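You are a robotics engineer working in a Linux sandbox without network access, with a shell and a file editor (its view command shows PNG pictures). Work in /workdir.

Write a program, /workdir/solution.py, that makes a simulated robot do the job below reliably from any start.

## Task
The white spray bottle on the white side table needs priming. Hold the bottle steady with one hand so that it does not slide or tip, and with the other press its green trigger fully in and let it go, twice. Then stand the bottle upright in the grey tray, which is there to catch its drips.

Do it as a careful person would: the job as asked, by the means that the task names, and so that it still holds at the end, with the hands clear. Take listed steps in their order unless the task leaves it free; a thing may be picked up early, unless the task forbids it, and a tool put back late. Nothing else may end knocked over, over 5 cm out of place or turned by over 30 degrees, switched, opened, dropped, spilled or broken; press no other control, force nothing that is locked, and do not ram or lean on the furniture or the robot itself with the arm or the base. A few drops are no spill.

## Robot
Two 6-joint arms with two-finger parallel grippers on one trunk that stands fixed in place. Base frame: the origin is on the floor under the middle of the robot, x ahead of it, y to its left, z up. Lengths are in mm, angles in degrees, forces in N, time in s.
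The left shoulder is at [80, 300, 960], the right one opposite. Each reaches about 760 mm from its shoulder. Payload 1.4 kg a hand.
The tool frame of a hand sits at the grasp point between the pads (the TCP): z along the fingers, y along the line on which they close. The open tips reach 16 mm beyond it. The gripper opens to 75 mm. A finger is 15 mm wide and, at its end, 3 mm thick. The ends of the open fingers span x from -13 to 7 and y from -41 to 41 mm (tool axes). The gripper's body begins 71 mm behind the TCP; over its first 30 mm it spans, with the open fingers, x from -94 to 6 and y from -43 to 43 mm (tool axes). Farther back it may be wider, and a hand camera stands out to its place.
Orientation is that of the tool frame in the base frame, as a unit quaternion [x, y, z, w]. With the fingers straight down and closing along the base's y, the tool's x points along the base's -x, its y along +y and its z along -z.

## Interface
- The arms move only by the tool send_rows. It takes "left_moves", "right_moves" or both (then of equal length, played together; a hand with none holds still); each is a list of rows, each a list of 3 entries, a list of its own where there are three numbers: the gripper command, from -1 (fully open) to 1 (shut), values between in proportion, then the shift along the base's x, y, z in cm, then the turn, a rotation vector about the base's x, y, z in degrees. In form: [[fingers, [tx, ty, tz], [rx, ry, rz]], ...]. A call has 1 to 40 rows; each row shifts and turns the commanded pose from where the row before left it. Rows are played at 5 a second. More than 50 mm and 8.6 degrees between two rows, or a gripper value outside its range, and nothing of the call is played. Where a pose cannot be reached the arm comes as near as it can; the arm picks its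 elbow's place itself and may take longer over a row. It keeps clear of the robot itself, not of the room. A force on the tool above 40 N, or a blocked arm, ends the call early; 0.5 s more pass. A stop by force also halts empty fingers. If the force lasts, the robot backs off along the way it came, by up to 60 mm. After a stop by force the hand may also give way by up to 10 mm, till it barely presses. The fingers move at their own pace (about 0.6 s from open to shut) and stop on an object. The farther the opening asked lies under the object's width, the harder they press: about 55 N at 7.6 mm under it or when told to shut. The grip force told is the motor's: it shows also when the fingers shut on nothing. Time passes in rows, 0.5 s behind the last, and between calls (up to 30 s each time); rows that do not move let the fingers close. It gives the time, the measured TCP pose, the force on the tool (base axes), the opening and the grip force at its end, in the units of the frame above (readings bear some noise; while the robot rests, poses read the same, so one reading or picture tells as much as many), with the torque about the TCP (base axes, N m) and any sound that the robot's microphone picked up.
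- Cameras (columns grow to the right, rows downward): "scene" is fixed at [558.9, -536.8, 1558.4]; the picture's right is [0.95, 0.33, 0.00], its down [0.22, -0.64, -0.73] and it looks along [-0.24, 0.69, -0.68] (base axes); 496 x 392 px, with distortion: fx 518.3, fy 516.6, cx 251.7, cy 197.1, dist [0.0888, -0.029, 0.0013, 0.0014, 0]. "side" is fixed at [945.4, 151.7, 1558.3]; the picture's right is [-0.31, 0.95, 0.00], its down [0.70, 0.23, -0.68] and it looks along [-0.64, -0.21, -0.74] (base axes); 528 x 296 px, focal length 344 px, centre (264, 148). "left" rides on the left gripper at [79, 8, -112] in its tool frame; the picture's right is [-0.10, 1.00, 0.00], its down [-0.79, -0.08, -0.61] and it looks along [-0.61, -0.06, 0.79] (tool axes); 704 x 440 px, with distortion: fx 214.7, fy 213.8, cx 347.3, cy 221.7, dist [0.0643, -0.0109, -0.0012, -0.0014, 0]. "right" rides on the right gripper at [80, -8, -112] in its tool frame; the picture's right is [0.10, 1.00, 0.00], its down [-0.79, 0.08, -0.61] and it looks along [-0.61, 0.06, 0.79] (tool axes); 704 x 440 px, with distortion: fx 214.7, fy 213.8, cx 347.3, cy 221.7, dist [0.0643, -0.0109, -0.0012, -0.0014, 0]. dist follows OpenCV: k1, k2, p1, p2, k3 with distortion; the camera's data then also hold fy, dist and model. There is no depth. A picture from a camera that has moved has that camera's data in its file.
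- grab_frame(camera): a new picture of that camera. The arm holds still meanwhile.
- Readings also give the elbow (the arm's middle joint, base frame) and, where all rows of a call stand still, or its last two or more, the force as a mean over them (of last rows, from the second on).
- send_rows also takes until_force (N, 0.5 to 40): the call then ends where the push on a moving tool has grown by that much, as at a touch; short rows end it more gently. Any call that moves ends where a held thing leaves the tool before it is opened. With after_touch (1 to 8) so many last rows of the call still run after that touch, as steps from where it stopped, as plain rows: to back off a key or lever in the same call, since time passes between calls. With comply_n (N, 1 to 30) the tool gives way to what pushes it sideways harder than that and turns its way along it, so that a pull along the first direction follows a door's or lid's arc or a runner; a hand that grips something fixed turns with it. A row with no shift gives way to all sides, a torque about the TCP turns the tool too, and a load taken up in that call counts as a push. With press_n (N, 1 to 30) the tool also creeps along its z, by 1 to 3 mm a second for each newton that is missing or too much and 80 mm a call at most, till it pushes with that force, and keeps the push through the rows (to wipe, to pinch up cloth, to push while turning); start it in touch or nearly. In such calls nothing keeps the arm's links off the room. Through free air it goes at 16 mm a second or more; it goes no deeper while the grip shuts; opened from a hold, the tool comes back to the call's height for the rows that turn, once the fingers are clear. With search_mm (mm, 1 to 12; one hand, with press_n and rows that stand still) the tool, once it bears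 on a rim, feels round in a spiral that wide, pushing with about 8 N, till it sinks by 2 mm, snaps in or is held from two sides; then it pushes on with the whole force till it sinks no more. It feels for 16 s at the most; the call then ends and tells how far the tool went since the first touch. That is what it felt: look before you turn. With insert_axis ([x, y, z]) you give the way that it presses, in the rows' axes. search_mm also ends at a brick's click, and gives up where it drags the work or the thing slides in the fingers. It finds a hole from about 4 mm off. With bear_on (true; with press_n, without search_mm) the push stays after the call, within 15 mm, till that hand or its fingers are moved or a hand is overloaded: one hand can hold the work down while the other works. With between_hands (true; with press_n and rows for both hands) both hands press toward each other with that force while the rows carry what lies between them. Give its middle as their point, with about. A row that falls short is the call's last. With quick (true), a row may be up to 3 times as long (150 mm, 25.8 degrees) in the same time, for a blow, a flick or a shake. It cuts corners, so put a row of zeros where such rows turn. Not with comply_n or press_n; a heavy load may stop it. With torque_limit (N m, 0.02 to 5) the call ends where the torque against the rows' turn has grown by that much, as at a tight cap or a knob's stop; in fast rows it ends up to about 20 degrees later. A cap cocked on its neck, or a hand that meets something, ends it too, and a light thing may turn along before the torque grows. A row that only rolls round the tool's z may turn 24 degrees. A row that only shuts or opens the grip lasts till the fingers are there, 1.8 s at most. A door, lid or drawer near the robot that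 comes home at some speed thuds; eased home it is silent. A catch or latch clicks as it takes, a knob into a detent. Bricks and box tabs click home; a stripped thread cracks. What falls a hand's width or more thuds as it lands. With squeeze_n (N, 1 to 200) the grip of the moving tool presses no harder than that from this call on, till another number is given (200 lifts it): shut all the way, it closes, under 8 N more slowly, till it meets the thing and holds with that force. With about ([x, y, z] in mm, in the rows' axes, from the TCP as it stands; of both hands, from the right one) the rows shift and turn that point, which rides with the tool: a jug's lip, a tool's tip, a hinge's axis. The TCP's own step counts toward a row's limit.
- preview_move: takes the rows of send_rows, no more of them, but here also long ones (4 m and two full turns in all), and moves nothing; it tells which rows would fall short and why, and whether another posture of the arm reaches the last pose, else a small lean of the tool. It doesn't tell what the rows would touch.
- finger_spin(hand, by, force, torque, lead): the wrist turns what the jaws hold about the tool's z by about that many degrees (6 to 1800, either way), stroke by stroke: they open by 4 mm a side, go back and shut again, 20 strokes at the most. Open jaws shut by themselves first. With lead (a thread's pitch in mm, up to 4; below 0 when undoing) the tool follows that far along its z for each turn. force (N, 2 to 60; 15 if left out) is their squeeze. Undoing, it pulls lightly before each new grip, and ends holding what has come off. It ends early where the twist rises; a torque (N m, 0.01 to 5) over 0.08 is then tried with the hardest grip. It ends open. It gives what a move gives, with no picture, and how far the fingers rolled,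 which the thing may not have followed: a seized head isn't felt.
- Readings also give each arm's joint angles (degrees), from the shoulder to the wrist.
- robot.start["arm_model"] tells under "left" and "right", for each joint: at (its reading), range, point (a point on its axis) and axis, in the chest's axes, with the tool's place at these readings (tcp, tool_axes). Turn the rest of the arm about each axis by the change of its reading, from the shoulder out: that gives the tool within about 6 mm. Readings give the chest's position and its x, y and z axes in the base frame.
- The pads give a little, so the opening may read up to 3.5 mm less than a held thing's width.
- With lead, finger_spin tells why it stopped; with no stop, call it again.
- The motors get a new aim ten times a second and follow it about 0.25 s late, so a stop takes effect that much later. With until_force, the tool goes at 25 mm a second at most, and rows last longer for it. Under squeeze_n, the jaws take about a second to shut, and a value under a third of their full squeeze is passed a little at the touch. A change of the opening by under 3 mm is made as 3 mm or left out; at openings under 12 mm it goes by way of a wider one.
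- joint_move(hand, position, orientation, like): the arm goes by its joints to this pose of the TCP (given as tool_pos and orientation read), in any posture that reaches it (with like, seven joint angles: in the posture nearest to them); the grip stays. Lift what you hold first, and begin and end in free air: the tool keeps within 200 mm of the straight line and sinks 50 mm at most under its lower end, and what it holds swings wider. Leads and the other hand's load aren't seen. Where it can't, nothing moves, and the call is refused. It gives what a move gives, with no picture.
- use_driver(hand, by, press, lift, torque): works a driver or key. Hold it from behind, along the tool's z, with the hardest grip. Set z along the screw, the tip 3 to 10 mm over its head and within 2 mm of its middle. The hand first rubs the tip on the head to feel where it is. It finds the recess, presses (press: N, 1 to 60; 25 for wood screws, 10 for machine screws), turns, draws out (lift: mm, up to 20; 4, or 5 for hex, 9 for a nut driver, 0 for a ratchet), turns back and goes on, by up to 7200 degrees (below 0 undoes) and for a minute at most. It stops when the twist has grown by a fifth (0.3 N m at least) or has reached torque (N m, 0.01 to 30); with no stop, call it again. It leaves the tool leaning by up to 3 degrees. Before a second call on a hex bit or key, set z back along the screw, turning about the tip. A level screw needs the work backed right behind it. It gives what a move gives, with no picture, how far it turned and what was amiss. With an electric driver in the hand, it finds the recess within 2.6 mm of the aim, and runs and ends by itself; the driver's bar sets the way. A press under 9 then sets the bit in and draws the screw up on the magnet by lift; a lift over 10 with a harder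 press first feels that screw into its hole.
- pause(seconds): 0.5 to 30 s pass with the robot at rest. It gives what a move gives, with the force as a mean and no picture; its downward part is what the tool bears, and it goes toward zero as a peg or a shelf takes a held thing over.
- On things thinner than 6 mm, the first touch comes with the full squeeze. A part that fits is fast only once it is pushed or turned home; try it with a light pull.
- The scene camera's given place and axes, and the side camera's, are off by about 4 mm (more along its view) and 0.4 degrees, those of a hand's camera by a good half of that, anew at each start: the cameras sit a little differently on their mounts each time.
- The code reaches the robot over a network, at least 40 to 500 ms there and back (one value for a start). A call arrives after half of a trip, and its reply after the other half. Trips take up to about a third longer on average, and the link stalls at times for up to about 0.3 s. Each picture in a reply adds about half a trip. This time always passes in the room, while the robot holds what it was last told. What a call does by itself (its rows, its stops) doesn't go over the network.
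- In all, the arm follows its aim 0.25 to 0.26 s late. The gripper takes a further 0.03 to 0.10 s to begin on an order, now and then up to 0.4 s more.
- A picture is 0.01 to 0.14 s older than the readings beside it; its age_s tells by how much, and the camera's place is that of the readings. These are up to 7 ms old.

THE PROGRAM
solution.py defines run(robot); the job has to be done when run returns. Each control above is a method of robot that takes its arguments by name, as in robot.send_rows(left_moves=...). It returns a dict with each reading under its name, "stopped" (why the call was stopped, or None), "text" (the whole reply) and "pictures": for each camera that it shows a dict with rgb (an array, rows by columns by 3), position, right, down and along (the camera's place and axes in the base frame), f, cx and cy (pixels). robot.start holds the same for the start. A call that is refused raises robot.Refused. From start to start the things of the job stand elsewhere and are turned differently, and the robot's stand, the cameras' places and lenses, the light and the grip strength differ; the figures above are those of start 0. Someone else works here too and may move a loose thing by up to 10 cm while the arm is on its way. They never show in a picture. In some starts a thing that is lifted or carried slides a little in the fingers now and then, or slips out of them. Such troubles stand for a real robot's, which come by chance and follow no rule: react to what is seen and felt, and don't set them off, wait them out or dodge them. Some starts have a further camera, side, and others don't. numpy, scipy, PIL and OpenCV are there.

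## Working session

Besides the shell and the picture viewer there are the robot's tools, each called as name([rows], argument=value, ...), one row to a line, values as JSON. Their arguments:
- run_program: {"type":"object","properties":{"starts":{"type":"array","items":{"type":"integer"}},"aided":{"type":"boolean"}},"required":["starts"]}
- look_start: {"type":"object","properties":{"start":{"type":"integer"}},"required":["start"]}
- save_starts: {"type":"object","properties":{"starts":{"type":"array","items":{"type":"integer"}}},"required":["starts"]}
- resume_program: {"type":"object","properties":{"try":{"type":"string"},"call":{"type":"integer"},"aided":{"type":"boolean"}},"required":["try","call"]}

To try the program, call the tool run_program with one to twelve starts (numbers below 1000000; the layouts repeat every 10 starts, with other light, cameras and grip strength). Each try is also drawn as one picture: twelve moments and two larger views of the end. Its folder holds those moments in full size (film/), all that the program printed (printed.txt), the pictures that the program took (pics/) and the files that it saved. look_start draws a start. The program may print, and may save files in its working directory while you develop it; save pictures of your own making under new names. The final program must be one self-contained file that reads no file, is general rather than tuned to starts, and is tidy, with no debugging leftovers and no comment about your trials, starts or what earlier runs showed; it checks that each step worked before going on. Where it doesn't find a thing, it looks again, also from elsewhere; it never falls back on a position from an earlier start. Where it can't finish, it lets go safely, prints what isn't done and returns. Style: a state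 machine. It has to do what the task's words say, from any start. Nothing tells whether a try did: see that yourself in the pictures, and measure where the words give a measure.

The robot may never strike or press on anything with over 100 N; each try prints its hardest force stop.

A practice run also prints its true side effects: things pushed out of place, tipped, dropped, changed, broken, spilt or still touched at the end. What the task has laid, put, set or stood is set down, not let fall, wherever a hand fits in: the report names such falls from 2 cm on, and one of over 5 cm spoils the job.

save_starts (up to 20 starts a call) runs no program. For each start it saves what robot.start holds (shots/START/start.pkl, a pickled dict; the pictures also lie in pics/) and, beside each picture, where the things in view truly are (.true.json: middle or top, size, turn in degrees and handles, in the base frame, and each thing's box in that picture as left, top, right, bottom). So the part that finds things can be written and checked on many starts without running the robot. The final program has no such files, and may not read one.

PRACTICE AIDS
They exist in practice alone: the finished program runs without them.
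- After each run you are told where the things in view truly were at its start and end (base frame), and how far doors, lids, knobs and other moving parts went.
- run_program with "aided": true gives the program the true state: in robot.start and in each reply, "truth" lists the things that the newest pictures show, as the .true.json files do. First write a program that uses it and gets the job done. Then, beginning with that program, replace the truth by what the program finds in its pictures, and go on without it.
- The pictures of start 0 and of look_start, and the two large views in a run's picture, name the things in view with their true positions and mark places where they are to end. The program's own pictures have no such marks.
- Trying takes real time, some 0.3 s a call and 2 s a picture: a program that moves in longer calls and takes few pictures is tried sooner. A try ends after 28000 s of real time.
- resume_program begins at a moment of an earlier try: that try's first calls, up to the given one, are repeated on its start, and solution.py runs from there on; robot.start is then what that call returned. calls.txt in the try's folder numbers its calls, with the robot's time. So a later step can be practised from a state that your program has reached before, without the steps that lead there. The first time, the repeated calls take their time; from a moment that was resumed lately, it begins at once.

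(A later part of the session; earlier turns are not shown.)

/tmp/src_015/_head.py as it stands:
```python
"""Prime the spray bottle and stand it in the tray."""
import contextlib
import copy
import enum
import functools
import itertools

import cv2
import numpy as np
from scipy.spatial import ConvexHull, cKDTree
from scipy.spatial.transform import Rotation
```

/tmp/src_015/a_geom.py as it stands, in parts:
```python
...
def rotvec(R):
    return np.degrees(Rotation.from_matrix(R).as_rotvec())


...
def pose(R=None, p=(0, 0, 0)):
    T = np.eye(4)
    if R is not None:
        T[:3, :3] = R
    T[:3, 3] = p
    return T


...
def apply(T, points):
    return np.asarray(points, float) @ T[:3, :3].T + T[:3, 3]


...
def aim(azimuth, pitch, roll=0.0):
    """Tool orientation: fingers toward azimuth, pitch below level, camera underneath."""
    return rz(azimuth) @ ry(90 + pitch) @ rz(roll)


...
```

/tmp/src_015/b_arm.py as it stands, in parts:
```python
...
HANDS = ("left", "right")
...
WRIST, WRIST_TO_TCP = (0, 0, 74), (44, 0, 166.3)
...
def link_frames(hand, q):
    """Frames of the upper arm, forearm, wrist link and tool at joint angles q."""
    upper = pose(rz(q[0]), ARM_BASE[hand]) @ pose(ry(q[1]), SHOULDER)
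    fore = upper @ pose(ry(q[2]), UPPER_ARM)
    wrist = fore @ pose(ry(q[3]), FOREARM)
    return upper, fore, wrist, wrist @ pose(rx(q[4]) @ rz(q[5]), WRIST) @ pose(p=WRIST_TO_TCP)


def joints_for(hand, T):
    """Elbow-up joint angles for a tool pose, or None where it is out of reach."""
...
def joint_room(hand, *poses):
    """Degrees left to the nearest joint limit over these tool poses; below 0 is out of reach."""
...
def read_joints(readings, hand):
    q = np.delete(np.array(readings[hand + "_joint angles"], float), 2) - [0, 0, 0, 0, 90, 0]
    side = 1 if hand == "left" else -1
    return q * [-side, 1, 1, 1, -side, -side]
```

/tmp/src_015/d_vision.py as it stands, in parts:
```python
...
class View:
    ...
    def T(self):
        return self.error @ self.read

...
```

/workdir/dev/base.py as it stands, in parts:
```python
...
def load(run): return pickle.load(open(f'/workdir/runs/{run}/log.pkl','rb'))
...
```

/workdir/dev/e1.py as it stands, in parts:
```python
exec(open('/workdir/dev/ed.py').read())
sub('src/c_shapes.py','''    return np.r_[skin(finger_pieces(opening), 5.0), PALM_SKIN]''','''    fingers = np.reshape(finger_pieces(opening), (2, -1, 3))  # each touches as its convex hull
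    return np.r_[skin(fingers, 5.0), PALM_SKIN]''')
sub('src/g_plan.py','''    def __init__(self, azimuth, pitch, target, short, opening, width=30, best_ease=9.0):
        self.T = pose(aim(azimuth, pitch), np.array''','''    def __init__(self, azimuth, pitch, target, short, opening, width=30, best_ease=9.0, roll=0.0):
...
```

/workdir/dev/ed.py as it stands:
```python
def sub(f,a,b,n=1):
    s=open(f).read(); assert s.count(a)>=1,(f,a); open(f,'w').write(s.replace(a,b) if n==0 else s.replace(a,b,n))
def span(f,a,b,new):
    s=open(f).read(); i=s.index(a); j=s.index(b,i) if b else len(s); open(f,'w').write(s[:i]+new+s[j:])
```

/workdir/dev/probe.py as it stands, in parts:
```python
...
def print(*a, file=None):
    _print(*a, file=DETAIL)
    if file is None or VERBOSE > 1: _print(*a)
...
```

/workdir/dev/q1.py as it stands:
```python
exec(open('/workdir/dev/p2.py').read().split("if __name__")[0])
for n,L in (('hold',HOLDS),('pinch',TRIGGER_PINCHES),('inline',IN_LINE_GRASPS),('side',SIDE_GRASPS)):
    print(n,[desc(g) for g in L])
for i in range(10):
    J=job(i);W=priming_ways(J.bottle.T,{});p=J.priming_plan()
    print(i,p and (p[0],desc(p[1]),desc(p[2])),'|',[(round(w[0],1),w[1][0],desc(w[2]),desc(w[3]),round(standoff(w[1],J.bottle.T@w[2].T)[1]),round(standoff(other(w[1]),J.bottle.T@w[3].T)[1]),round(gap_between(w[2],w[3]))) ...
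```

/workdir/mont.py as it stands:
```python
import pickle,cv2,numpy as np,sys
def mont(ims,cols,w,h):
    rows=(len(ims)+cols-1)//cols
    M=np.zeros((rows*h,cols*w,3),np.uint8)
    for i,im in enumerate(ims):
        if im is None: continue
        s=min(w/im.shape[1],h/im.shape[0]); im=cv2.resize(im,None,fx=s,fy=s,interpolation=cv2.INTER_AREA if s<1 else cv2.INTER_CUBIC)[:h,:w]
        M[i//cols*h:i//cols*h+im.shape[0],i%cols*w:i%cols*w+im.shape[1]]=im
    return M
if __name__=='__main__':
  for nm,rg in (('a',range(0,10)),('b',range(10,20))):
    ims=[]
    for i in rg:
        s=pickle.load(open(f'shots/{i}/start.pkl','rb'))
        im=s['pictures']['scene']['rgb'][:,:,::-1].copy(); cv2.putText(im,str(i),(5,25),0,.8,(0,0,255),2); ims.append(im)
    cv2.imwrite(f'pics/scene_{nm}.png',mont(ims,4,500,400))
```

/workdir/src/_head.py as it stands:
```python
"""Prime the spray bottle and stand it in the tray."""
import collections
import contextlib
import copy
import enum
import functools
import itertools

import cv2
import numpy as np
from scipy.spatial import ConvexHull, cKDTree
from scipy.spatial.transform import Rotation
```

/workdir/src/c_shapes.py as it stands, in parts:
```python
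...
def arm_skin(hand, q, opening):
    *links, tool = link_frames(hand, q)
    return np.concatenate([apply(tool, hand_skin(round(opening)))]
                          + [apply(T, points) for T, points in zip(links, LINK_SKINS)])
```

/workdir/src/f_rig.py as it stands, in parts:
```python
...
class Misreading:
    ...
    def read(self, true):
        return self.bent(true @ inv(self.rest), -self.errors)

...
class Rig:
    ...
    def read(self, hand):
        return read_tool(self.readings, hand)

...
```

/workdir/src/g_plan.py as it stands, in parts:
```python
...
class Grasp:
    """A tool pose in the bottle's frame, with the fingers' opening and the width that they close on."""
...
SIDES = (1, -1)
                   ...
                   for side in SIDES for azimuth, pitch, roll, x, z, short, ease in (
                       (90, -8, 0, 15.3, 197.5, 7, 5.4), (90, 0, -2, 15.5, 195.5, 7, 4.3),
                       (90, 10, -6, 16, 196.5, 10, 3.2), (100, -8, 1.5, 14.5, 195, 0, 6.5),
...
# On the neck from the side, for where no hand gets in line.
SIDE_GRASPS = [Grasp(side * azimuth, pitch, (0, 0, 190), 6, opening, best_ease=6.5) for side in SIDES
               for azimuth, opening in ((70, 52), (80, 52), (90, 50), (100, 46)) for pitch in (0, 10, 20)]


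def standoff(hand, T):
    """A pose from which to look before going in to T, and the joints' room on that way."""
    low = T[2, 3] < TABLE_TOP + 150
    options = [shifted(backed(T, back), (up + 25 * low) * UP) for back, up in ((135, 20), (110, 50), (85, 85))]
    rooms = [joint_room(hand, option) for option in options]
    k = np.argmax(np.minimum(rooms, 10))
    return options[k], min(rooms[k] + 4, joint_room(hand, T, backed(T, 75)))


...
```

```bash
cd /workdir && cat > dev/e2.py <<'EOF'
exec(open('/workdir/dev/ed.py').read())
span('src/g_plan.py','SIDE_GRASPS = ','def standoff','''SIDE_GRASPS = [Grasp(side * azimuth, pitch, (0, 0, 190), 6, opening, best_ease=6.5) for side in SIDES
               for azimuth, pitch, opening in ((90, 0, 50), (100, 0, 46), (100, 10, 46))]


''')
sub('src/g_plan.py','''                       (90, -8, 0, 15.3, 197.5, 7, 5.4),''','''                       (85, 0, -7, 16.3, 197.2, 9.3, 3.6), (90, 5, -4, 15.7, 196, 8.5, 3.8),
                       (90, -8, 0, 15.3, 197.5, 7, 5.4),''')
EOF
python dev/e2.py; python dev/q1.py | tail -10 | cut -c1-150; (python dev/s1.py 019_start1 019_start4 019_start5 018_start0 > /tmp/a.txt &  python dev/s1.py 019_start7 019_start8 019_start9 018_start6 > /tmp/b.txt; wait); cat /tmp/a.txt /tmp/b.txt; cat dev/t7.py
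```

```text
0 ('right', 'az0 p20 w23 e5.0', 'az-110 p-0 w30 e6.2') | [(np.float64(10.8), 'r', 'az0 p20 w23 e5.0', 'az-110 p-0 w30 e6.2', 50, 30, 17), (np.float64(
1 ('right', 'az0 p30 w56 e8.5', 'az-90 p10 w30 e3.0') | [(np.float64(6.5), 'r', 'az0 p30 w56 e8.5', 'az-90 p10 w30 e3.0', 28, 12, 15), (np.float64(6.5
2 ('right', 'az0 p20 w56 e8.3', 'az-100 p10 w30 e5.3') | [(np.float64(10.9), 'r', 'az0 p20 w56 e8.3', 'az-100 p10 w30 e5.3', 31, 19, 15), (np.float64(
3 ('right', 'az180 p30 w23 e5.0', 'az90 p-0 w30 e4.3') | [(np.float64(9.1), 'r', 'az180 p30 w23 e5.0', 'az90 p-0 w30 e4.3', 46, 22, 16), (np.float64(7
4 ('left', 'az0 p30 w56 e8.5', 'az90 p5 w30 e3.6') | [(np.float64(8.5), 'l', 'az0 p30 w56 e8.5', 'az90 p5 w30 e3.6', 50, 17, 13), (np.float64(8.3), 'l
5 ('right', 'az180 p30 w23 e5.0', 'az90 p-0 w30 e4.3') | [(9.4, 'r', 'az180 p30 w23 e5.0', 'az90 p-0 w30 e4.3', 34, 31, 16), (np.float64(7.9), 'r', 'a
6 ('right', 'az180 p30 w23 e5.0', 'az90 p-0 w30 e4.3') | [(np.float64(9.2), 'r', 'az180 p30 w23 e5.0', 'az90 p-0 w30 e4.3', 41, 25, 16), (np.float64(8
7 ('right', 'az0 p30 w56 e8.5', 'az-90 p10 w30 e3.0') | [(np.float64(6.3), 'r', 'az0 p30 w56 e8.5', 'az-90 p10 w30 e3.0', 16, 13, 15), (np.float64(6.3
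8 ('left', 'az0 p20 w23 e5.0', 'az90 p-0 w30 e4.3') | [(np.float64(8.9), 'l', 'az0 p20 w23 e5.0', 'az90 p-0 w30 e4.3', 49, 19, 15), (np.float64(8.9), 
9 ('right', 'az180 p30 w23 e5.0', 'az90 p-0 w30 e4.3') | [(np.float64(9.0), 'r', 'az180 p30 w23 e5.0', 'az90 p-0 w30 e4.3', 44, 21, 16), (np.float64(7
9/1 hold#11    | 0.85 26.2mm 3.5| 0.62  6.0mm 2.2| 0.86  5.1mm 0.7| 0.56 10.4mm 1.4
9/1 reac#29    | 0.93  8.6mm 2.8| 0.91  4.9mm 1.5| 0.90  0.8mm 0.6| 0.70  1.6mm 1.4
9/1 hold#66    | 0.72  6.4mm 0.5| 0.61  2.7mm 1.7| 0.60  4.1mm 0.6| 0.55  3.3mm 0.8
9/1 reac#88    | 0.89 20.9mm 15.5| 0.85 11.9mm 1.5| 0.85  4.6mm 0.8| 0.77  2.9mm 0.7
9/1 hold#119   | 0.69  5.9mm 0.8| 0.66  2.7mm 1.7| 0.61  3.9mm 0.9|!0.53  0.0mm 0.0
9/1 hold#143   | 0.73  2.8mm 1.7|!0.54  0.0mm 0.0
9/1 hold#162   | 0.62  5.8mm 3.0| 0.60  4.7mm 2.5| 0.64  1.5mm 0.1| 0.57  2.8mm 0.7
9/1 reac#177   | 0.90  9.7mm 0.2| 0.85  7.5mm 2.0| 0.81  4.7mm 0.6| 0.75  4.5mm 1.6
9/1 hold#212   | 0.68  2.4mm 2.7| 0.59  5.4mm 2.3| 0.63  1.6mm 0.1| 0.55  3.5mm 1.0
9/1 reac#229   | 0.91  6.9mm 3.3| 0.88  9.7mm 4.0| 0.85  5.1mm 0.6| 0.72  1.7mm 0.2
9/1 hold#264   | 0.84 29.1mm 3.7| 0.84  4.3mm 0.7| 0.82  6.1mm 1.1| 0.79  6.5mm 2.6
9/1 reac#279   | 0.94  2.7mm 1.0| 0.89  4.4mm 1.1| 0.87  1.1mm 0.5| 0.71  1.7mm 1.1
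9/1 hold#316   | 0.85 27.3mm 3.5| 0.88  5.7mm 0.6| 0.84  4.2mm 1.8| 0.82  4.6mm 2.9
9/1 reac#335   | 0.94  3.4mm 0.3| 0.87  1.2mm 0.6| 0.77  1.0mm 0.3| 0.67  0.9mm 2.3
9/1 pick#381   | 0.78 24.1mm 3.0| 0.77  7.8mm 2.3| 0.77  5.0mm 0.7|!0.53  0.0mm 0.0
9/1 pick#406   | 0.88 23.8mm 2.8| 0.78 14.3mm 3.4| 0.60 14.8mm 2.6|!0.51  0.0mm 0.0
9/1 pick#431   | 0.79 24.3mm 2.4| 0.79  6.0mm 1.6| 0.82  6.7mm 0.9|!0.53  0.0mm 0.0
9/1 pick#459   | 0.82 22.0mm 3.0| 0.77 15.2mm 2.7| 0.66 12.7mm 1.6|!0.45  0.0mm 0.0
9/1 pick#486   | 0.75 22.7mm 2.5| 0.80  7.9mm 1.7| 0.77  4.7mm 0.6|!0.49  0.0mm 0.0
9/1 pick#512   | 0.68 24.2mm 4.5| 0.82 20.5mm 2.5
9/4 hold#10    | 0.70 15.8mm 1.5| 0.59  4.4mm 1.5| 0.59  4.5mm 0.5| 0.59 11.2mm 0.8
9/4 reac#27    | 0.90 10.3mm 0.9| 0.88  5.0mm 0.9| 0.87  2.9mm 1.7| 0.76  2.2mm 1.7
9/4 pick#69    | 0.88 14.7mm 2.3| 0.77  3.8mm 0.3| 0.76  1.2mm 0.1| 0.62  1.9mm 2.2
9/5 hold#10    | 0.87  3.7mm 0.4| 0.81  2.6mm 0.6| 0.72  2.6mm 0.6| 0.72  1.3mm 0.2
9/5 reac#24    | 0.90 12.0mm 1.3| 0.87  2.5mm 1.0| 0.80  2.0mm 0.9| 0.72  1.4mm 0.9
9/5 pick#66    | 0.86  7.5mm 0.9| 0.89  2.3mm 1.5| 0.77  1.7mm 1.0| 0.66  2.0mm 0.6
8/0 hold#10    | 0.90 11.1mm 2.9| 0.88  4.4mm 1.1| 0.86  1.2mm 0.7| 0.92  2.1mm 1.0
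8/0 reac#28    | 0.70 15.4mm 1.8| 0.90  1.4mm 0.5| 0.83  2.3mm 0.6| 0.80  2.4mm 0.6
8/0 pick#70    | 0.80  8.8mm 2.6| 0.89  3.9mm 1.2| 0.82  1.5mm 1.2| 0.72  1.5mm 1.0
8/0 pick#146   | 0.77 12.8mm 6.4| 0.90  3.8mm 0.7| 0.77  0.7mm 0.8| 0.58  1.7mm 0.7
fails 7 share pct [44.9 54.  62.4 77.8] jumps [[ 3.1  0.9]
 [ 8.8  2.3]
 [20.5  4. ]]
9/7 hold#11    | 0.72  8.4mm 3.1| 0.73  6.9mm 0.7| 0.84  2.3mm 0.6| 0.82  4.8mm 1.7
9/7 reac#29    | 0.88 12.4mm 1.7| 0.86  2.9mm 0.8| 0.77  2.0mm 0.4| 0.63  4.1mm 1.7
9/7 hold#69    | 0.70 14.4mm 0.9| 0.59 10.3mm 1.9| 0.57  7.2mm 0.7|!0.46  0.0mm 0.0
9/7 hold#93    | 0.72 13.0mm 2.5|!0.49  0.0mm 0.0
9/7 hold#112   | 0.65 13.8mm 3.0| 0.55 10.2mm 0.9| 0.56  4.9mm 1.4| 0.56  0.6mm 0.2
9/7 hold#148   | 0.66 13.3mm 2.0|!0.53  0.0mm 0.0
9/7 hold#168   | 0.72 15.8mm 1.7| 0.59 10.1mm 1.8| 0.58  5.5mm 4.3|!0.49  0.0mm 0.0
9/7 hold#192   | 0.71 11.3mm 1.6|!0.50  0.0mm 0.0
9/7 hold#211   | 0.66 12.0mm 2.5|!0.54  0.0mm 0.0
9/7 hold#232   | 0.64 13.8mm 1.9| 0.57  3.5mm 0.8|!0.53  0.0mm 0.0
9/7 hold#257   | 0.71 14.4mm 1.0| 0.57 10.4mm 2.3| 0.57  5.4mm 4.3|!0.50  0.0mm 0.0
9/7 hold#281   | 0.72 10.8mm 1.5|!0.50  0.0mm 0.0
9/7 hold#300   | 0.63 11.1mm 3.0|!0.52  0.0mm 0.0
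9/7 hold#321   | 0.60 16.1mm 5.6|!0.53  0.0mm 0.0
9/8 hold#10    | 0.73 10.8mm 1.7| 0.72  4.3mm 1.8| 0.61  3.9mm 0.5| 0.79  6.3mm 1.3
9/8 reac#31    | 0.78 18.8mm 2.6| 0.81  4.7mm 1.5| 0.87  2.1mm 0.6| 0.78  1.9mm 1.8
9/8 pick#73    | 0.86  8.4mm 1.9| 0.86  3.2mm 0.6| 0.83  0.9mm 0.2| 0.77  2.2mm 1.3
9/8 pick#140   | 0.66 15.0mm 5.4| 0.62 13.2mm 3.8|!0.49  0.0mm 0.0
9/8 pick#164   | 0.78  3.2mm 5.1| 0.72  7.8mm 1.0|!0.51  0.0mm 0.0
9/8 pick#190   | 0.62 16.0mm 4.0| 0.69 13.3mm 1.9| 0.70  3.9mm 0.9|!0.55  0.0mm 0.0
9/8 pick#357   | 0.77 22.7mm 2.7| 0.69  7.5mm 2.2| 0.72  1.7mm 1.2| 0.62  2.7mm 1.3
9/9 hold#10    | 0.81  8.3mm 2.2| 0.79  3.5mm 0.6| 0.78  2.9mm 0.8| 0.73  2.9mm 0.6
9/9 reac#30    | 0.88  5.8mm 0.9| 0.83  3.0mm 0.6| 0.76  5.9mm 0.8| 0.72  1.6mm 2.9
9/9 pick#79    | 0.83  3.5mm 1.0| 0.70  2.2mm 0.9| 0.68  1.5mm 0.2| 0.59  0.7mm 0.7
8/6 hold#10    | 0.86  5.4mm 1.6| 0.84  3.0mm 0.9| 0.79  2.6mm 1.0| 0.74  1.7mm 0.5
8/6 reac#26    | 0.91  3.4mm 1.4| 0.90  1.2mm 0.1| 0.86  2.8mm 0.7| 0.74  0.6mm 0.7
8/6 pick#67    | 0.90  5.6mm 0.6| 0.90  2.7mm 1.6| 0.82  1.8mm 0.8| 0.68  0.9mm 0.5
8/6 pick#161   | 0.88  6.2mm 0.7| 0.90  4.4mm 1.1| 0.77  0.6mm 0.4| 0.58  3.2mm 0.7
fails 14 share pct [45.9 50.1 57.3 71.6] jumps [[ 2.7  0.7]
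 [ 7.6  1.9]
 [13.3  4.3]]
"""t7.py run n n n ... : hand pictures with the locked outline"""
exec(open('/workdir/dev/base.py').read())
ims=[]
for a in sys.argv[1:]:
    if '_' in a: L={e['n']:e for e in load(a)};continue
    e=L[int(a)];b=Thing(bottle_shape(),e['B'])
    v=logged_view(e,apply(b.T,COLLAR));c,l=lock_on(v,b,[0,40]);print(e['n'],e['state'],e['cam'],agreement(v,b),c,departure(l.error,v.error,v.pivot))
    ims.append(draw(l,[b],S=1,full=True)[20:,110:-110] if e['cam'] in HANDS else cv2.resize(draw(l,[b],S=3),(484,420)))
while len(ims)%4 and len(ims)>4: ims.append(ims[0]*0)
cv2.imwrite('pics/t7.png',stack([np.hstack(ims[i:i+4]) for i in range(0,len(ims),4)]))
```

```bash
cd /workdir && grep -n "sight\|^#[0-9]* [0-9]*s hold" runs/019_start7/detail.txt | sed -n 1,22p | cut -c1-230; python - <<'EOF'
exec(open('/workdir/dev/base.py').read())
for r in ('019_start7','019_start1','019_start8'):
    print(r,[(e['n'],e['state'][:4]) for e in load(r) if e['cam'] in HANDS and e['state'] in('hold','pick')][:60])
EOF
```

```text
4:#13 36s   sight r dq [-0.3  0.5  0.8  0.8  1.2 -0.2] [ 5.1 -2.   4.1] B [ 357.6 -112.9  819.6] -15 t0.0 | true [ 355.8 -113.4  820. ] -15 t0
5:#16 40s   sight r dq [-0.3  0.5  0.8 -0.1  1.7 -1.1] [ 3.4 -2.3  8.7] B [ 357.4 -112.9  819.6] -15 t0.0 | true [ 355.8 -113.4  820. ] -15 t0 | r [ -3.1   1.3 -69. ] [-0.5 -0.6 -0.3] w75.1 f0.1
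6:#21 45s   sight r dq [-0.2  0.6  0.7 -0.5  2.1 -1.5] [ 3.6 -1.9  9. ] B [ 357.4 -112.9  819.6] -15 t0.0 | true [ 355.8 -113.4  820. ] -15 t0 | r [ -0.8   1.8 -40.4] [-0.2 -0.3  0. ] w75.1 f0.0
7:#24 48s   sight r dq [ 0.2  0.4  0.6 -2.1  2.1 -2.8] [ 4.4 -4.1  8.7] B [ 357.4 -113.1  819.6] -15 t0.0 | true [ 355.8 -113.4  820. ] -15 t0 | r [-0.6  3.1 -1.6] [-1.2 -1.  -0. ] w75.1 f0.1
8:#27 52s hold B [ 357.4 -113.1  819.6] -15 t0.0 | true [ 356.8 -112.4  820. ] -15 t0 | r [-0.8  0.8  0.1] [-0.  -0.1  0.2] w55.1 f60.2
9:#31 58s   sight l dq [-0.5 -0.7 -0.1 -0.6 -1.1  2.6] [-0.4 -5.3  1.2] B [ 358.6 -111.9  819.6] -15 t0.0 | true [ 356.8 -112.4  820. ] -15 t0 | r [-0.5 -0.6 -0.6] [-0.  -0.1  0.2] w55.1 f59.5
10:#34 62s   sight l dq [-0.4 -0.7  0.  -1.  -0.3  2.4] [ 0.1 -7.   1.2] B [ 358.7 -111.9  819.6] -15 t0.0 | true [ 356.8 -112.4  820. ] -15 t0 | r [-0.5 -0.5 -0.8] [-0.  -0.1  0.2] w55.1 f60.2 | l [  0.5  -2.5 -74.4] [ 0.1 -0.8 -
11:#39 67s   sight l dq [-0.5 -0.8  0.1 -1.5 -0.3  1.8] [ 0.8 -8.6  1.8] B [ 358.7 -111.9  819.6] -15 t0.0 | true [ 356.8 -112.4  820. ] -15 t0 | r [-0.5 -0.6 -0.8] [-0.1 -0.1  0.2] w55.1 f60.1 | l [  2.5  -0.9 -38. ] [-0.3 -0.1 -
12:#44 73s   sight l dq [-0.  -0.5  0.3 -2.6  1.4  1.6] [ 3.  -8.4 -0.3] B [ 358.7 -112.   819.6] -15 t0.0 | true [ 356.8 -114.4  820. ] -16 t1 | r [-0.7 -0.9 -0. ] [ 0.3 -0.   1.1] w55.1 f59.6 | l [ 0.1  1.7 -5.1] [ 0.8 -1.6  0.4
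21:#71 131s   sight l dq [-1.3 -0.4 -0.4 -1.1 -0.5 -1.4] [ 2.3 -3.9 -7.4] B [ 362.  -117.5  819.6] -17 t0.0 | true [ 357.8 -118.3  820. ] -17 t0
22:#75 137s   sight l dq [-1.5 -1.  -0.1  0.8  0.7 -2.6] [  1.3  -2.  -11.8] B [ 362.3 -117.7  819.6] -17 t0.0 | true [ 357.8 -118.3  820. ] -17 t0 | l [  6.    3.  -82.6] [0.6 1.8 0.3] w74.7 f0.1
23:#78 140s   sight l dq [-1.1 -0.7 -0.1  0.7  0.4 -2.6] [ 0.2 -1.9 -8.6] B [ 362.1 -117.8  819.6] -17 t0.0 | true [ 357.8 -118.3  820. ] -17 t0 | l [ -0.6   4.  -33.4] [-0.7  0.1 -0.2] w74.7 f0.0
30:#95 181s   sight l dq [-1.1 -0.6 -0.7  0.1  0.2 -2. ] [-1.2 -5.4 -9.6] B [ 362.3 -117.5  819.9] -17 t0.0 | true [ 357.8 -118.3  820. ] -17 t0
37:#114 224s   sight l dq [-0.9 -0.7 -0.8  0.9  0.3 -2.4] [ -3.4  -6.3 -10.7] B [ 362.7 -117.6  819.9] -17 t0.0 | true [ 357.8 -118.3  820. ] -17 t0
38:#119 231s   sight l dq [-1.6 -0.8  0.   0.2 -0.3 -2.6] [ -0.1  -1.3 -13.1] B [ 362.9 -117.9  820. ] -17 t0.0 | true [ 357.8 -118.3  820. ] -17 t0 | l [  0.6   3.4 -94.5] [ 0.5 -0.6  0. ] w74.7 f0.0
39:#124 235s   sight l dq [-1.5 -0.5 -0.1 -0.8 -1.4 -1.8] [  1.1  -3.4 -10.3] B [ 362.8 -117.8  820. ] -17 t0.0 | true [ 357.8 -118.3  820. ] -17 t0 | l [  0.1   2.2 -88.9] [-0.3 -1.8  0.3] w74.7 f0.1
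40:#129 239s   sight l dq [-1.5 -0.5 -0.1 -1.1 -1.5 -1.6] [ 1.6 -3.1 -9.9] B [ 362.7 -117.8  820. ] -17 t0.0 | true [ 357.8 -118.3  820. ] -17 t0 | l [  0.3   2.5 -88.2] [-0.3 -1.9  0.4] w74.7 f0.0
47:#150 284s   sight l dq [-1.  -0.5 -0.6 -0.1 -0.4 -1.8] [-2.3 -4.8 -9.3] B [ 363.3 -117.4  819.9] -17 t0.0 | true [ 357.8 -118.3  820. ] -17 t0
54:#170 328s   sight l dq [-1.1 -0.4 -0.5 -0.8 -0.4 -1.6] [ 0.7 -4.9 -7.1] B [ 363.6 -117.3  820. ] -17 t0.0 | true [ 357.8 -118.3  820. ] -17 t0
55:#173 332s   sight l dq [-1.3 -1.  -0.2  0.8  0.8 -2.5] [  0.2  -2.1 -11.1] B [ 363.9 -117.5  820. ] -17 t0.0 | true [ 357.8 -118.3  820. ] -17 t0 | l [  5.9   3.3 -82.5] [0.9 1.4 0.3] w75.1 f0.0
56:#176 336s   sight l dq [-1.9 -0.4  0.6 -3.6 -1.8 -0.2] [ 8.3  1.9 -9.5] B [ 363.8 -117.6  820. ] -17 t0.0 | true [ 357.8 -118.3  820. ] -17 t0 | l [  5.    1.8 -35.4] [-0.1 -4.2  0.7] w75.1 f0.0
63:#194 375s   sight l dq [-1.  -0.6 -0.6 -0.5 -0.  -1.6] [-0.7 -3.8 -7.8] B [ 364.4 -116.8  819.9] -17 t0.0 | true [ 357.8 -118.3  820. ] -17 t0
019_start7 [(11, 'hold'), (16, 'hold'), (21, 'hold'), (24, 'hold'), (69, 'hold'), (75, 'hold'), (78, 'hold'), (80, 'hold'), (93, 'hold'), (98, 'hold'), (112, 'hold'), (119, 'hold'), (124, 'hold'), (129, 'hold'), (148, 'hold'), (155, 'hold'), (168, 'hold'), (173, 'hold'), (176, 'hold'), (179, 'hold'), (192, 'hold'), (197, 'hold'), (211, 'hold'), (218, 'hold'), (232, 'hold'), (239, 'hold'), (244, 'hold'), (257, 'hold'), (262, 'hold'), (265, 'hold'), (268, 'hold'), (281, 'hold'), (286, 'hold'), (300, 'hold'), (307, 'hold'), (321, 'hold'), (328, 'hold')]
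019_start1 [(11, 'hold'), (18, 'hold'), (21, 'hold'), (24, 'hold'), (66, 'hold'), (73, 'hold'), (78, 'hold'), (81, 'hold'), (119, 'hold'), (124, 'hold'), (127, 'hold'), (130, 'hold'), (143, 'hold'), (148, 'hold'), (162, 'hold'), (168, 'hold'), (171, 'hold'), (174, 'hold'), (212, 'hold'), (219, 'hold'), (222, 'hold'), (224, 'hold'), (264, 'hold'), (269, 'hold'), (272, 'hold'), (274, 'hold'), (316, 'hold'), (323, 'hold'), (326, 'hold'), (331, 'hold'), (381, 'pick'), (388, 'pick'), (391, 'pick'), (393, 'pick'), (406, 'pick'), (411, 'pick'), (414, 'pick'), (418, 'pick'), (431, 'pick'), (437, 'pick'), (441, 'pick'), (446, 'pick'), (459, 'pick'), (466, 'pick'), (471, 'pick'), (473, 'pick'), (486, 'pick'), (493, 'pick'), (496, 'pick'), (499, 'pick'), (512, 'pick'), (517, 'pick')]
019_start8 [(10, 'hold'), (16, 'hold'), (21, 'hold'), (24, 'hold'), (73, 'pick'), (78, 'pick'), (82, 'pick'), (87, 'pick'), (140, 'pick'), (145, 'pick'), (150, 'pick'), (164, 'pick'), (171, 'pick'), (176, 'pick'), (190, 'pick'), (196, 'pick'), (198, 'pick'), (200, 'pick'), (357, 'pick'), (362, 'pick'), (367, 'pick'), (371, 'pick')]
```

```bash
cd /workdir && python dev/t7.py 019_start7 69 75 78 80 112 119 124 129; sed -n 36,46p runs/019_start7/detail.txt | cut -c1-250; sed -n 112,131p runs/019_start7/calls.txt | cut -c1-200
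```

```text
69 hold left [ 10.5 132.2] [ 86.5 124.2] [-15.1  -0.1  -6.9  -0.2   1.3   0. ]
75 hold left [11.8 95.8] [53.  89.8] [-8.7  5.5  0.1  0.2  1.8 -0.5]
78 hold left [  3.2 103.5] [ 60.2 105. ] [ 6.6  2.  -2.1  0.3 -0.1  0.6]
80 hold left [ 28.  117.5] [ 58.2 127. ] [ 1.2 -0.2 14.  -0.4 -3.9 -1. ]
112 hold left [  8.  141.2] [ 84.  128.5] [-13.7   1.6  -5.6   1.    2.8  -0.6]
119 hold left [ 18.2 141.8] [ 77.  139.2] [-5.7  7.6 -3.3 -0.4 -0.5 -0.8]
124 hold left [ 76.  140.8] [ 82. 146.] [ 4.5 -2.3  0.2  0.1 -1.3  0.7]
129 hold left [ 79.2 143. ] [ 81.  143.5] [ 0.7  0.  -0.1 -0.1 -0.2 -0. ]
   tray [444.2  46.5] 154 stamp [598. 192. 820.]
#114 224s   sight l dq [-0.9 -0.7 -0.8  0.9  0.3 -2.4] [ -3.4  -6.3 -10.7] B [ 362.7 -117.6  819.9] -17 t0.0 | true [ 357.8 -118.3  820. ] -17 t0
#119 231s   sight l dq [-1.6 -0.8  0.   0.2 -0.3 -2.6] [ -0.1  -1.3 -13.1] B [ 362.9 -117.9  820. ] -17 t0.0 | true [ 357.8 -118.3  820. ] -17 t0 | l [  0.6   3.4 -94.5] [ 0.5 -0.6  0. ] w74.7 f0.0
#124 235s   sight l dq [-1.5 -0.5 -0.1 -0.8 -1.4 -1.8] [  1.1  -3.4 -10.3] B [ 362.8 -117.8  820. ] -17 t0.0 | true [ 357.8 -118.3  820. ] -17 t0 | l [  0.1   2.2 -88.9] [-0.3 -1.8  0.3] w74.7 f0.1
#129 239s   sight l dq [-1.5 -0.5 -0.1 -1.1 -1.5 -1.6] [ 1.6 -3.1 -9.9] B [ 362.7 -117.8  820. ] -17 t0.0 | true [ 357.8 -118.3  820. ] -17 t0 | l [  0.3   2.5 -88.2] [-0.3 -1.9  0.4] w74.7 f0.0
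HOLD: the bottle isn't held
#135 247s recover B [ 362.7 -117.8  820. ] -17 t0.0 | true [ 357.8 -118.3  820. ] -17 t0 | l [  0.5   2.8 -87.7] [-0.4 -1.9  0.6] w0.0 f40.2
#141 265s withdraw B [ 362.7 -117.8  820. ] -17 t0.0 | true [ 357.8 -118.3  820. ] -17 t0
#145 265s survey B [ 362.6 -117.3  819.9] -17 t0.0 | true [ 357.8 -118.3  820. ] -17 t0
#145 plan left az0/p15/w56 az90/p14/w30
   tray [444.5  47.8] 154 stamp [606. 176. 820.]
112 224.5 s grab_frame
113 224.8 s grab_frame
114 225.0 s grab_frame
115 228.1 s send_rows
116 228.9 s send_rows
117 229.8 s send_rows
118 230.6 s send_rows
119 230.7 s grab_frame
120 232.1 s send_rows
121 232.9 s send_rows
122 233.8 s send_rows
123 234.6 s send_rows
124 234.7 s grab_frame
125 236.1 s send_rows
126 236.9 s send_rows
127 237.8 s send_rows
128 238.7 s send_rows
129 238.8 s grab_frame
130 240.2 s send_rows
131 241.0 s send_rows
```

View /workdir/pics/t7.png

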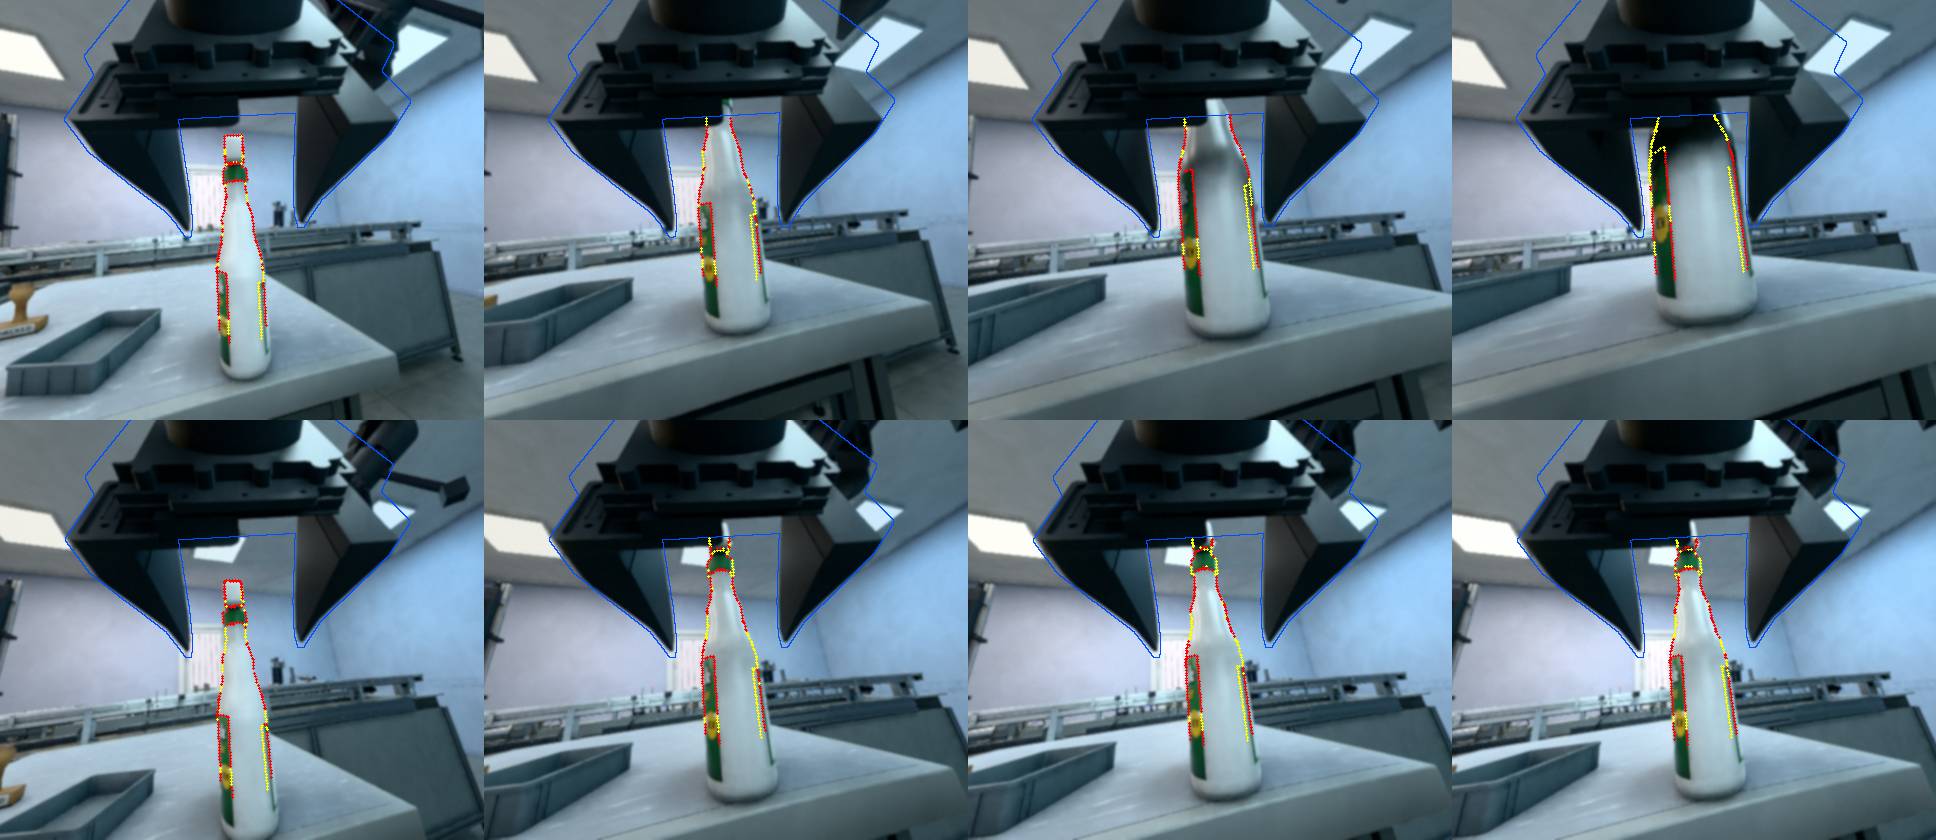

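```bash
cd /workdir && python - <<'EOF'
exec(open('/workdir/dev/base.py').read())
L={e['n']:e for e in load('019_start7')}
for n in (69,75,78,80,112,119,124,129):
    r=L[n]['r'];q=read_joints(r,'left');F=link_frames('left',q)
    print(n,q,'tcp',r['left_tool_pos'],'wrist',F[2][:3,3],'w2',apply(F[2],WRIST),'elbow',r['left_elbow'],'F',r['left_wrist_force'],'| right',read_joints(r,'right'),r['right_tool_pos'])
print(L[124]['r'].keys())
st=pickle.load(open('shots/7/start.pkl','rb'));print(st['arm_model']['left']);print(st['text'])
EOF
ls runs/019_start7/ runs/019_start7/film; grep -n "preview" -r dev/*.py | head
```

```text
69 [-80.2   7.3 110.   28.7 -49.3 -46.8] tcp [229.5, -65.8, 974.7] wrist [ 110.9    5.6 1162.8] w2 [ 117.9  -35.2 1101.5] elbow [68.9, 247.1, 1221.9] F [1.2, 1.4, 1.3] | right [-15.7 -21.3  89.1  72.5 -39.9 -31.8] [312.9, -278.5, 1163.3]
75 [-71.3  18.4 116.    3.2 -44.7 -34.4] tcp [293.6, -79.8, 902.2] wrist [ 162.7   -3.4 1082. ] w2 [ 178.7  -50.7 1027.3] elbow [92.8, 202.0, 1210.1] F [-0.2, -3.1, 1.2] | right [-15.7 -21.3  89.1  72.5 -39.9 -31.8] [313.0, -278.6, 1163.4]
78 [-67.2  25.1 112.9  -4.6 -43.3 -29.8] tcp [331.4, -92.3, 885.3] wrist [ 192.   -13.9 1057.1] w2 [ 212.8  -63.5 1006.3] elbow [111.0, 178.1, 1198.9] F [-2.1, 4.2, 0.7] | right [-15.7 -21.3  89.1  72.5 -39.9 -31.8] [313.1, -278.7, 1163.5]
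80 [-64.6  30.7 109.5  -9.3 -41.1 -26.5] tcp [356.7, -104.2, 868.4] wrist [ 213.4  -23.1 1037.2] w2 [237.4 -73.7 988.7] elbow [126.0, 160.0, 1187.0] F [-2.5, 4.6, 2.7] | right [-15.7 -21.3  89.1  72.5 -39.9 -31.8] [313.1, -278.7, 1163.6]
112 [-84.2   4.3 120.6  11.3 -58.4 -39.1] tcp [224.7, -63.6, 975.2] wrist [  87.8   26.3 1132.3] w2 [  93.   -24.6 1078.9] elbow [64.0, 260.1, 1223.0] F [1.4, 1.8, -2.0] | right [-15.8 -21.2  88.9  72.4 -40.  -31.9] [313.7, -279.1, 1165.0]
119 [-76.2  15.8 125.7 -15.4 -54.8 -27.7] tcp [280.1, -78.1, 918.6] wrist [ 129.5   17.1 1059.6] w2 [ 143.8  -41.  1016. ] elbow [82.0, 211.0, 1214.0] F [-0.5, 0.2, 2.3] | right [-15.8 -21.2  88.9  72.4 -40.1 -31.9] [313.7, -279.0, 1165.1]
124 [-76.2  16.  125.7 -15.7 -54.8 -27.6] tcp [280.9, -78.1, 917.4] wrist [ 129.6   16.7 1058.7] w2 [ 143.9  -41.4 1015.2] elbow [82.0, 210.1, 1214.1] F [-0.9, -0.3, 1.9] | right [-15.8 -21.2  88.9  72.4 -40.1 -31.9] [313.7, -279.0, 1165.1]
129 [-76.2  16.1 125.7 -15.7 -54.8 -27.6] tcp [280.9, -78.0, 917.2] wrist [ 129.6   16.6 1058.2] w2 [ 143.9  -41.5 1014.6] elbow [82.0, 210.1, 1214.1] F [-0.8, 0.4, 2.2] | right [-15.8 -21.2  88.9  72.4 -40.1 -31.9] [313.8, -279.0, 1165.1]
dict_keys(['stopped', 'time', 'left_tool_pos', 'left_orientation', 'left_wrist_force', 'left_moment', 'left_grip_width', 'left_finger_force', 'left_joint angles', 'left_elbow', 'left hand out of reach, approached as far as the arm can', 'right_tool_pos', 'right_orientation', 'right_wrist_force', 'right_moment', 'right_grip_width', 'right_finger_force', 'right_joint angles', 'right_elbow', "left joints allow a turn about the tool's z of", 'chest position', 'chest axes'])
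{'at': [0.1, 26.53, 0.0, 92.91, 61.53, 89.65, -0.29], 'range': [[-148.0, 173.0], [-88.0, 118.0], [0.0, 0.0], [2.0, 175.0], [-88.0, 88.0], [2.0, 178.0], [-118.0, 118.0]], 'point': [[60.0, 300.0, -40.9], [80.0, 299.9, 0.0], [80.0, 299.9, 0.0], [197.9, 299.7, 236.2], [440.8, 299.3, 168.0], [479.0, 299.2, 93.4], [438.9, 299.1, 58.7]], 'axis': [[0.0, 0.0, -1.0], [0.0018, 1.0, 0.0], [0.0, 0.0, 0.0], [0.0018, 1.0, 0.0], [0.0018, 1.0, 0.0], [0.9999, -0.0018, -0.017], [0.017, 0.006, 0.9998]], 'slides': [False, False, False, False, False, False, False], 'tcp': [392.7, 298.6, -71.5], 'tool_axes': [[-0.9998, 0.0069, 0.0169], [0.0068, 1.0, -0.0061], [-0.017, -0.006, -0.9998]]}
time: 0.0
left_tool_pos: [392.7, 298.6, 888.6]
left_orientation: [0.004, 1.0, -0.003, -0.009]
left_wrist_force: [-1.0, 0.5, -0.7]
left_moment: [0.01, 0.01, 0.0]
left_grip_width: 75.1
left_finger_force: 0.1
left_joint angles: [0.1, 26.5, 0.0, 92.9, 61.5, 89.7, -0.3]
left_elbow: [197.9, 299.9, 1196.1]
right_tool_pos: [398.4, -299.2, 884.5]
right_orientation: [-0.004, 1.0, -0.003, 0.003]
right_wrist_force: [-0.7, 0.0, -0.4]
right_moment: [0.0, 0.0, 0.0]
right_grip_width: 75.1
right_finger_force: 0.0
right_joint angles: [0.3, 26.8, 0.0, 93.3, 59.6, 90.3, -0.3]
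right_elbow: [198.9, -299.1, 1196.0]
chest position: [0.1, -0.1, 960.0]
chest axes: [[1.0, 0.0, 0.0], [0.0, 1.0, 0.0], [0.0, 0.0, 1.0]]
runs/019_start7/:
calls.txt
detail.txt
film
film.png
log.pkl
pics
printed.txt
solution.py

runs/019_start7/film:
00_0s.png
01_42s.png
02_82s.png
03_130s.png
04_191s.png
05_251s.png
06_328s.png
07_419s.png
08_492s.png
09_540s.png
10_601s.png
11_669s.png
```

```bash
cd /workdir && python - <<'EOF'
exec(open('/workdir/dev/base.py').read())
import collections
for run in sorted(glob.glob('runs/01[4-9]*/log.pkl')):
    L=pickle.load(open(run,'rb'));seen=set()
    for e in L:
        for k in e['r']:
            if 'reach' in k or 'short' in k or 'clear' in k:
                h='left' if 'left' in k else 'right';q=read_joints(e['r'],h);F=link_frames(h,q);key=(k,tuple(np.round(q/4)))
                if key in seen: continue
                seen.add(key);print(run[5:16],e['n'],e['state'][:5],k[:24],str(e['r'][k])[:230],q,F[2][:3,3])
EOF
cat dev/resume.py
```

```text
019_start7/ 119 hold left hand out of reach,  row 1 (row 1: the arm would meet the robot's body; short by 15.0 mm and 0.0 degrees) [-76.2  15.8 125.7 -15.4 -54.8 -27.7] [ 129.5   17.1 1059.6]
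019_start7/ 155 hold left hand out of reach,  row 1 (row 1: the arm would meet the robot's body; short by 12.0 mm and 0.0 degrees) [-79.   14.3 129.1 -22.1 -58.7 -24.7] [ 113.3   25.7 1054.9]
019_start7/ 239 hold left hand out of reach,  row 1 (row 1: the arm would meet the robot's body; short by 12.0 mm and 0.0 degrees) [-78.4  14.3 128.9 -21.9 -57.9 -24.5] [ 116.3   25.7 1055.6]
019_start7/ 328 hold left hand out of reach,  row 1 (row 1: the arm would meet the robot's body; short by 13.0 mm and 1.0 degrees) [-79.9  13.7 130.3 -24.2 -60.8 -23.6] [ 108.2   29.2 1053.5]
"""usage: resume.py TRY CALL experiment.py : builds solution.py = src + restored job + experiment"""
import sys,pickle,glob,numpy as np
tr,call,exp=sys.argv[1],int(sys.argv[2]),sys.argv[3]
L=pickle.load(open(f'/workdir/runs/{tr}/log.pkl','rb'))
e=[x for x in L if x['n']>call][0] if len(sys.argv)>4 else [x for x in L if x['n']<=call][-1]
cams={x['cam']:list(x['pic']['position']) for x in L if x['cam'] in('scene','side')}
def A(x): return 'None' if x is None else f'np.array({np.asarray(x).tolist()})'
parts=[open(f).read().strip('\n') for f in ['src/_head.py']+sorted(glob.glob('src/[a-z]_*.py'))]
s='\n\n\n'.join(parts)+'\nVERBOSE=2\n'+open('dev/probe.py').read()
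s+=f'''
def restored(robot):
    spy=_Spy(robot); spy.start=dict(robot.start,pictures={{k:dict(position=v) for k,v in {cams}.items()}})
    J=spy.job=Job(spy); J._st='x'
    J.bottle=Thing(bottle_shape(),{A(e['B'])}); J.tray=Thing(tray_shape(),{A(e['tray'])})
    for h,O in {{'left':{A(e['offset']['left'])},'right':{A(e['offset']['right'])}}}.items(): J.rig.misreading[h].learn(J.rig.read(h),J.rig.read(h)@O)
    J.rig.camera_error={{{','.join(repr(k)+':'+A(v) for k,v in e['camerr'].items())}}}
    J.in_hand={A(e['in_hand'])}; J.presses=2
    return J
def run(robot):
    J=restored(robot)
    try: experiment(J,J.rig)
    except Exception: print(traceback.format_exc()[-400:]); _tell(J,'end')
    pickle.dump(LOG, open('log.pkl', 'wb'))
'''+open(exp).read()
open('/workdir/solution.py','w').write(s)
```

View /workdir/runs/019_start7/film/05_251s.png

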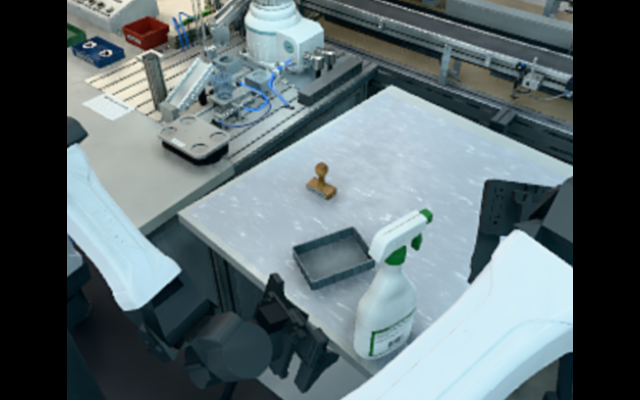

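```bash
cd /workdir && cat > dev/x20.py <<'EOF'
def experiment(J,rig):
    rng=np.random.default_rng(1);out=[];R=rig.robot.r
    while len(out)<900:
        h='left';T=pose(aim(rng.uniform(-110,60),rng.uniform(-8,50),rng.uniform(-8,8)),(rng.uniform(180,420),rng.uniform(-220,260),rng.uniform(870,1150)))
        if joint_room(h,T)<4: continue
        P=arm_skin(h,joints_for(h,T),75);P=P[(abs(P[:,1])<170)&(P[:,2]<1150)]
        if not len(P) or P[:,0].min()>150: continue
        A=rig.read(h)
        r=R.preview_move(left_moves=[[-1,((T[:3,3]-A[:3,3])/10).tolist(),rotvec(T[:3,:3]@A[:3,:3].T).tolist()]])
        out.append((T,r['text']))
    pickle.dump(out,open('prev.pkl','wb'))
    print(collections.Counter('body' in t for _,t in out));print(out[0][1]);print([t for _,t in out if 'body' in t][:2])
EOF
python dev/resume.py 019_start7 10 dev/x20.py next && python -c "import solution"
```

```text
(no output)
```

resume_program(try="019_start7", call=10)

```text
start 7: the program ran to its end; ended at 147 s after 900 calls; force stops 0; side effects: none; picture: runs/021_start7/film.png
truly, at the start (base frame, mm): spray bottle middle [358.0, -114.0, 955.0], turned 165.0 degrees; spray bottle trigger middle [394.0, -123.0, 1045.0], turned to -0.0 degrees (shut 0.0, open 20.0); housing tray top [440.0, 47.0, 823.0], turned 154.0 degrees; rubber stamp middle [583.0, 190.0, 859.0], turned -90.0 degrees; housing tray middle [440.0, 47.0, 834.0], turned 154.0 degrees; workpiece pallet middle [532.0, 540.0, 823.0], turned -90.0 degrees; cylinder housing middle [698.0, 606.0, 825.0], turned -90.0 degrees
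truly, at the end (base frame, mm): spray bottle middle [358.0, -114.0, 955.0], turned 165.0 degrees; spray bottle trigger middle [394.0, -123.0, 1045.0], turned to -0.0 degrees (shut 0.0, open 20.0); housing tray top [440.0, 47.0, 823.0], turned 154.0 degrees; housing tray middle [440.0, 47.0, 834.0], turned 154.0 degrees; rubber stamp middle [583.0, 190.0, 859.0], turned -90.0 degrees
truly, parts that move: spray bottle trigger turns from 0 (shut) to 20 (open) degrees: -0 at the start, -0 to -0 on the way, -0 at the end
Counter({False: 888, True: 12})
every row is in reach
["left hand would fall short: row 1 (row 1: the arm would meet the robot's body; short by 20.0 mm and 2.0 degrees; no clear posture reaches the last pose from here; it does with the tool turned by [3.0, 10.0, -11.0] degrees about the base axes)", "left hand would fall short: row 1 (row 1: the arm would meet the robot's body; short by 39.0 mm and 11.0 degrees; no clear posture reaches the last pose from here; it does with the tool turned by [-4.0, 15.0, 0.0] degrees about the base axes)"]
```

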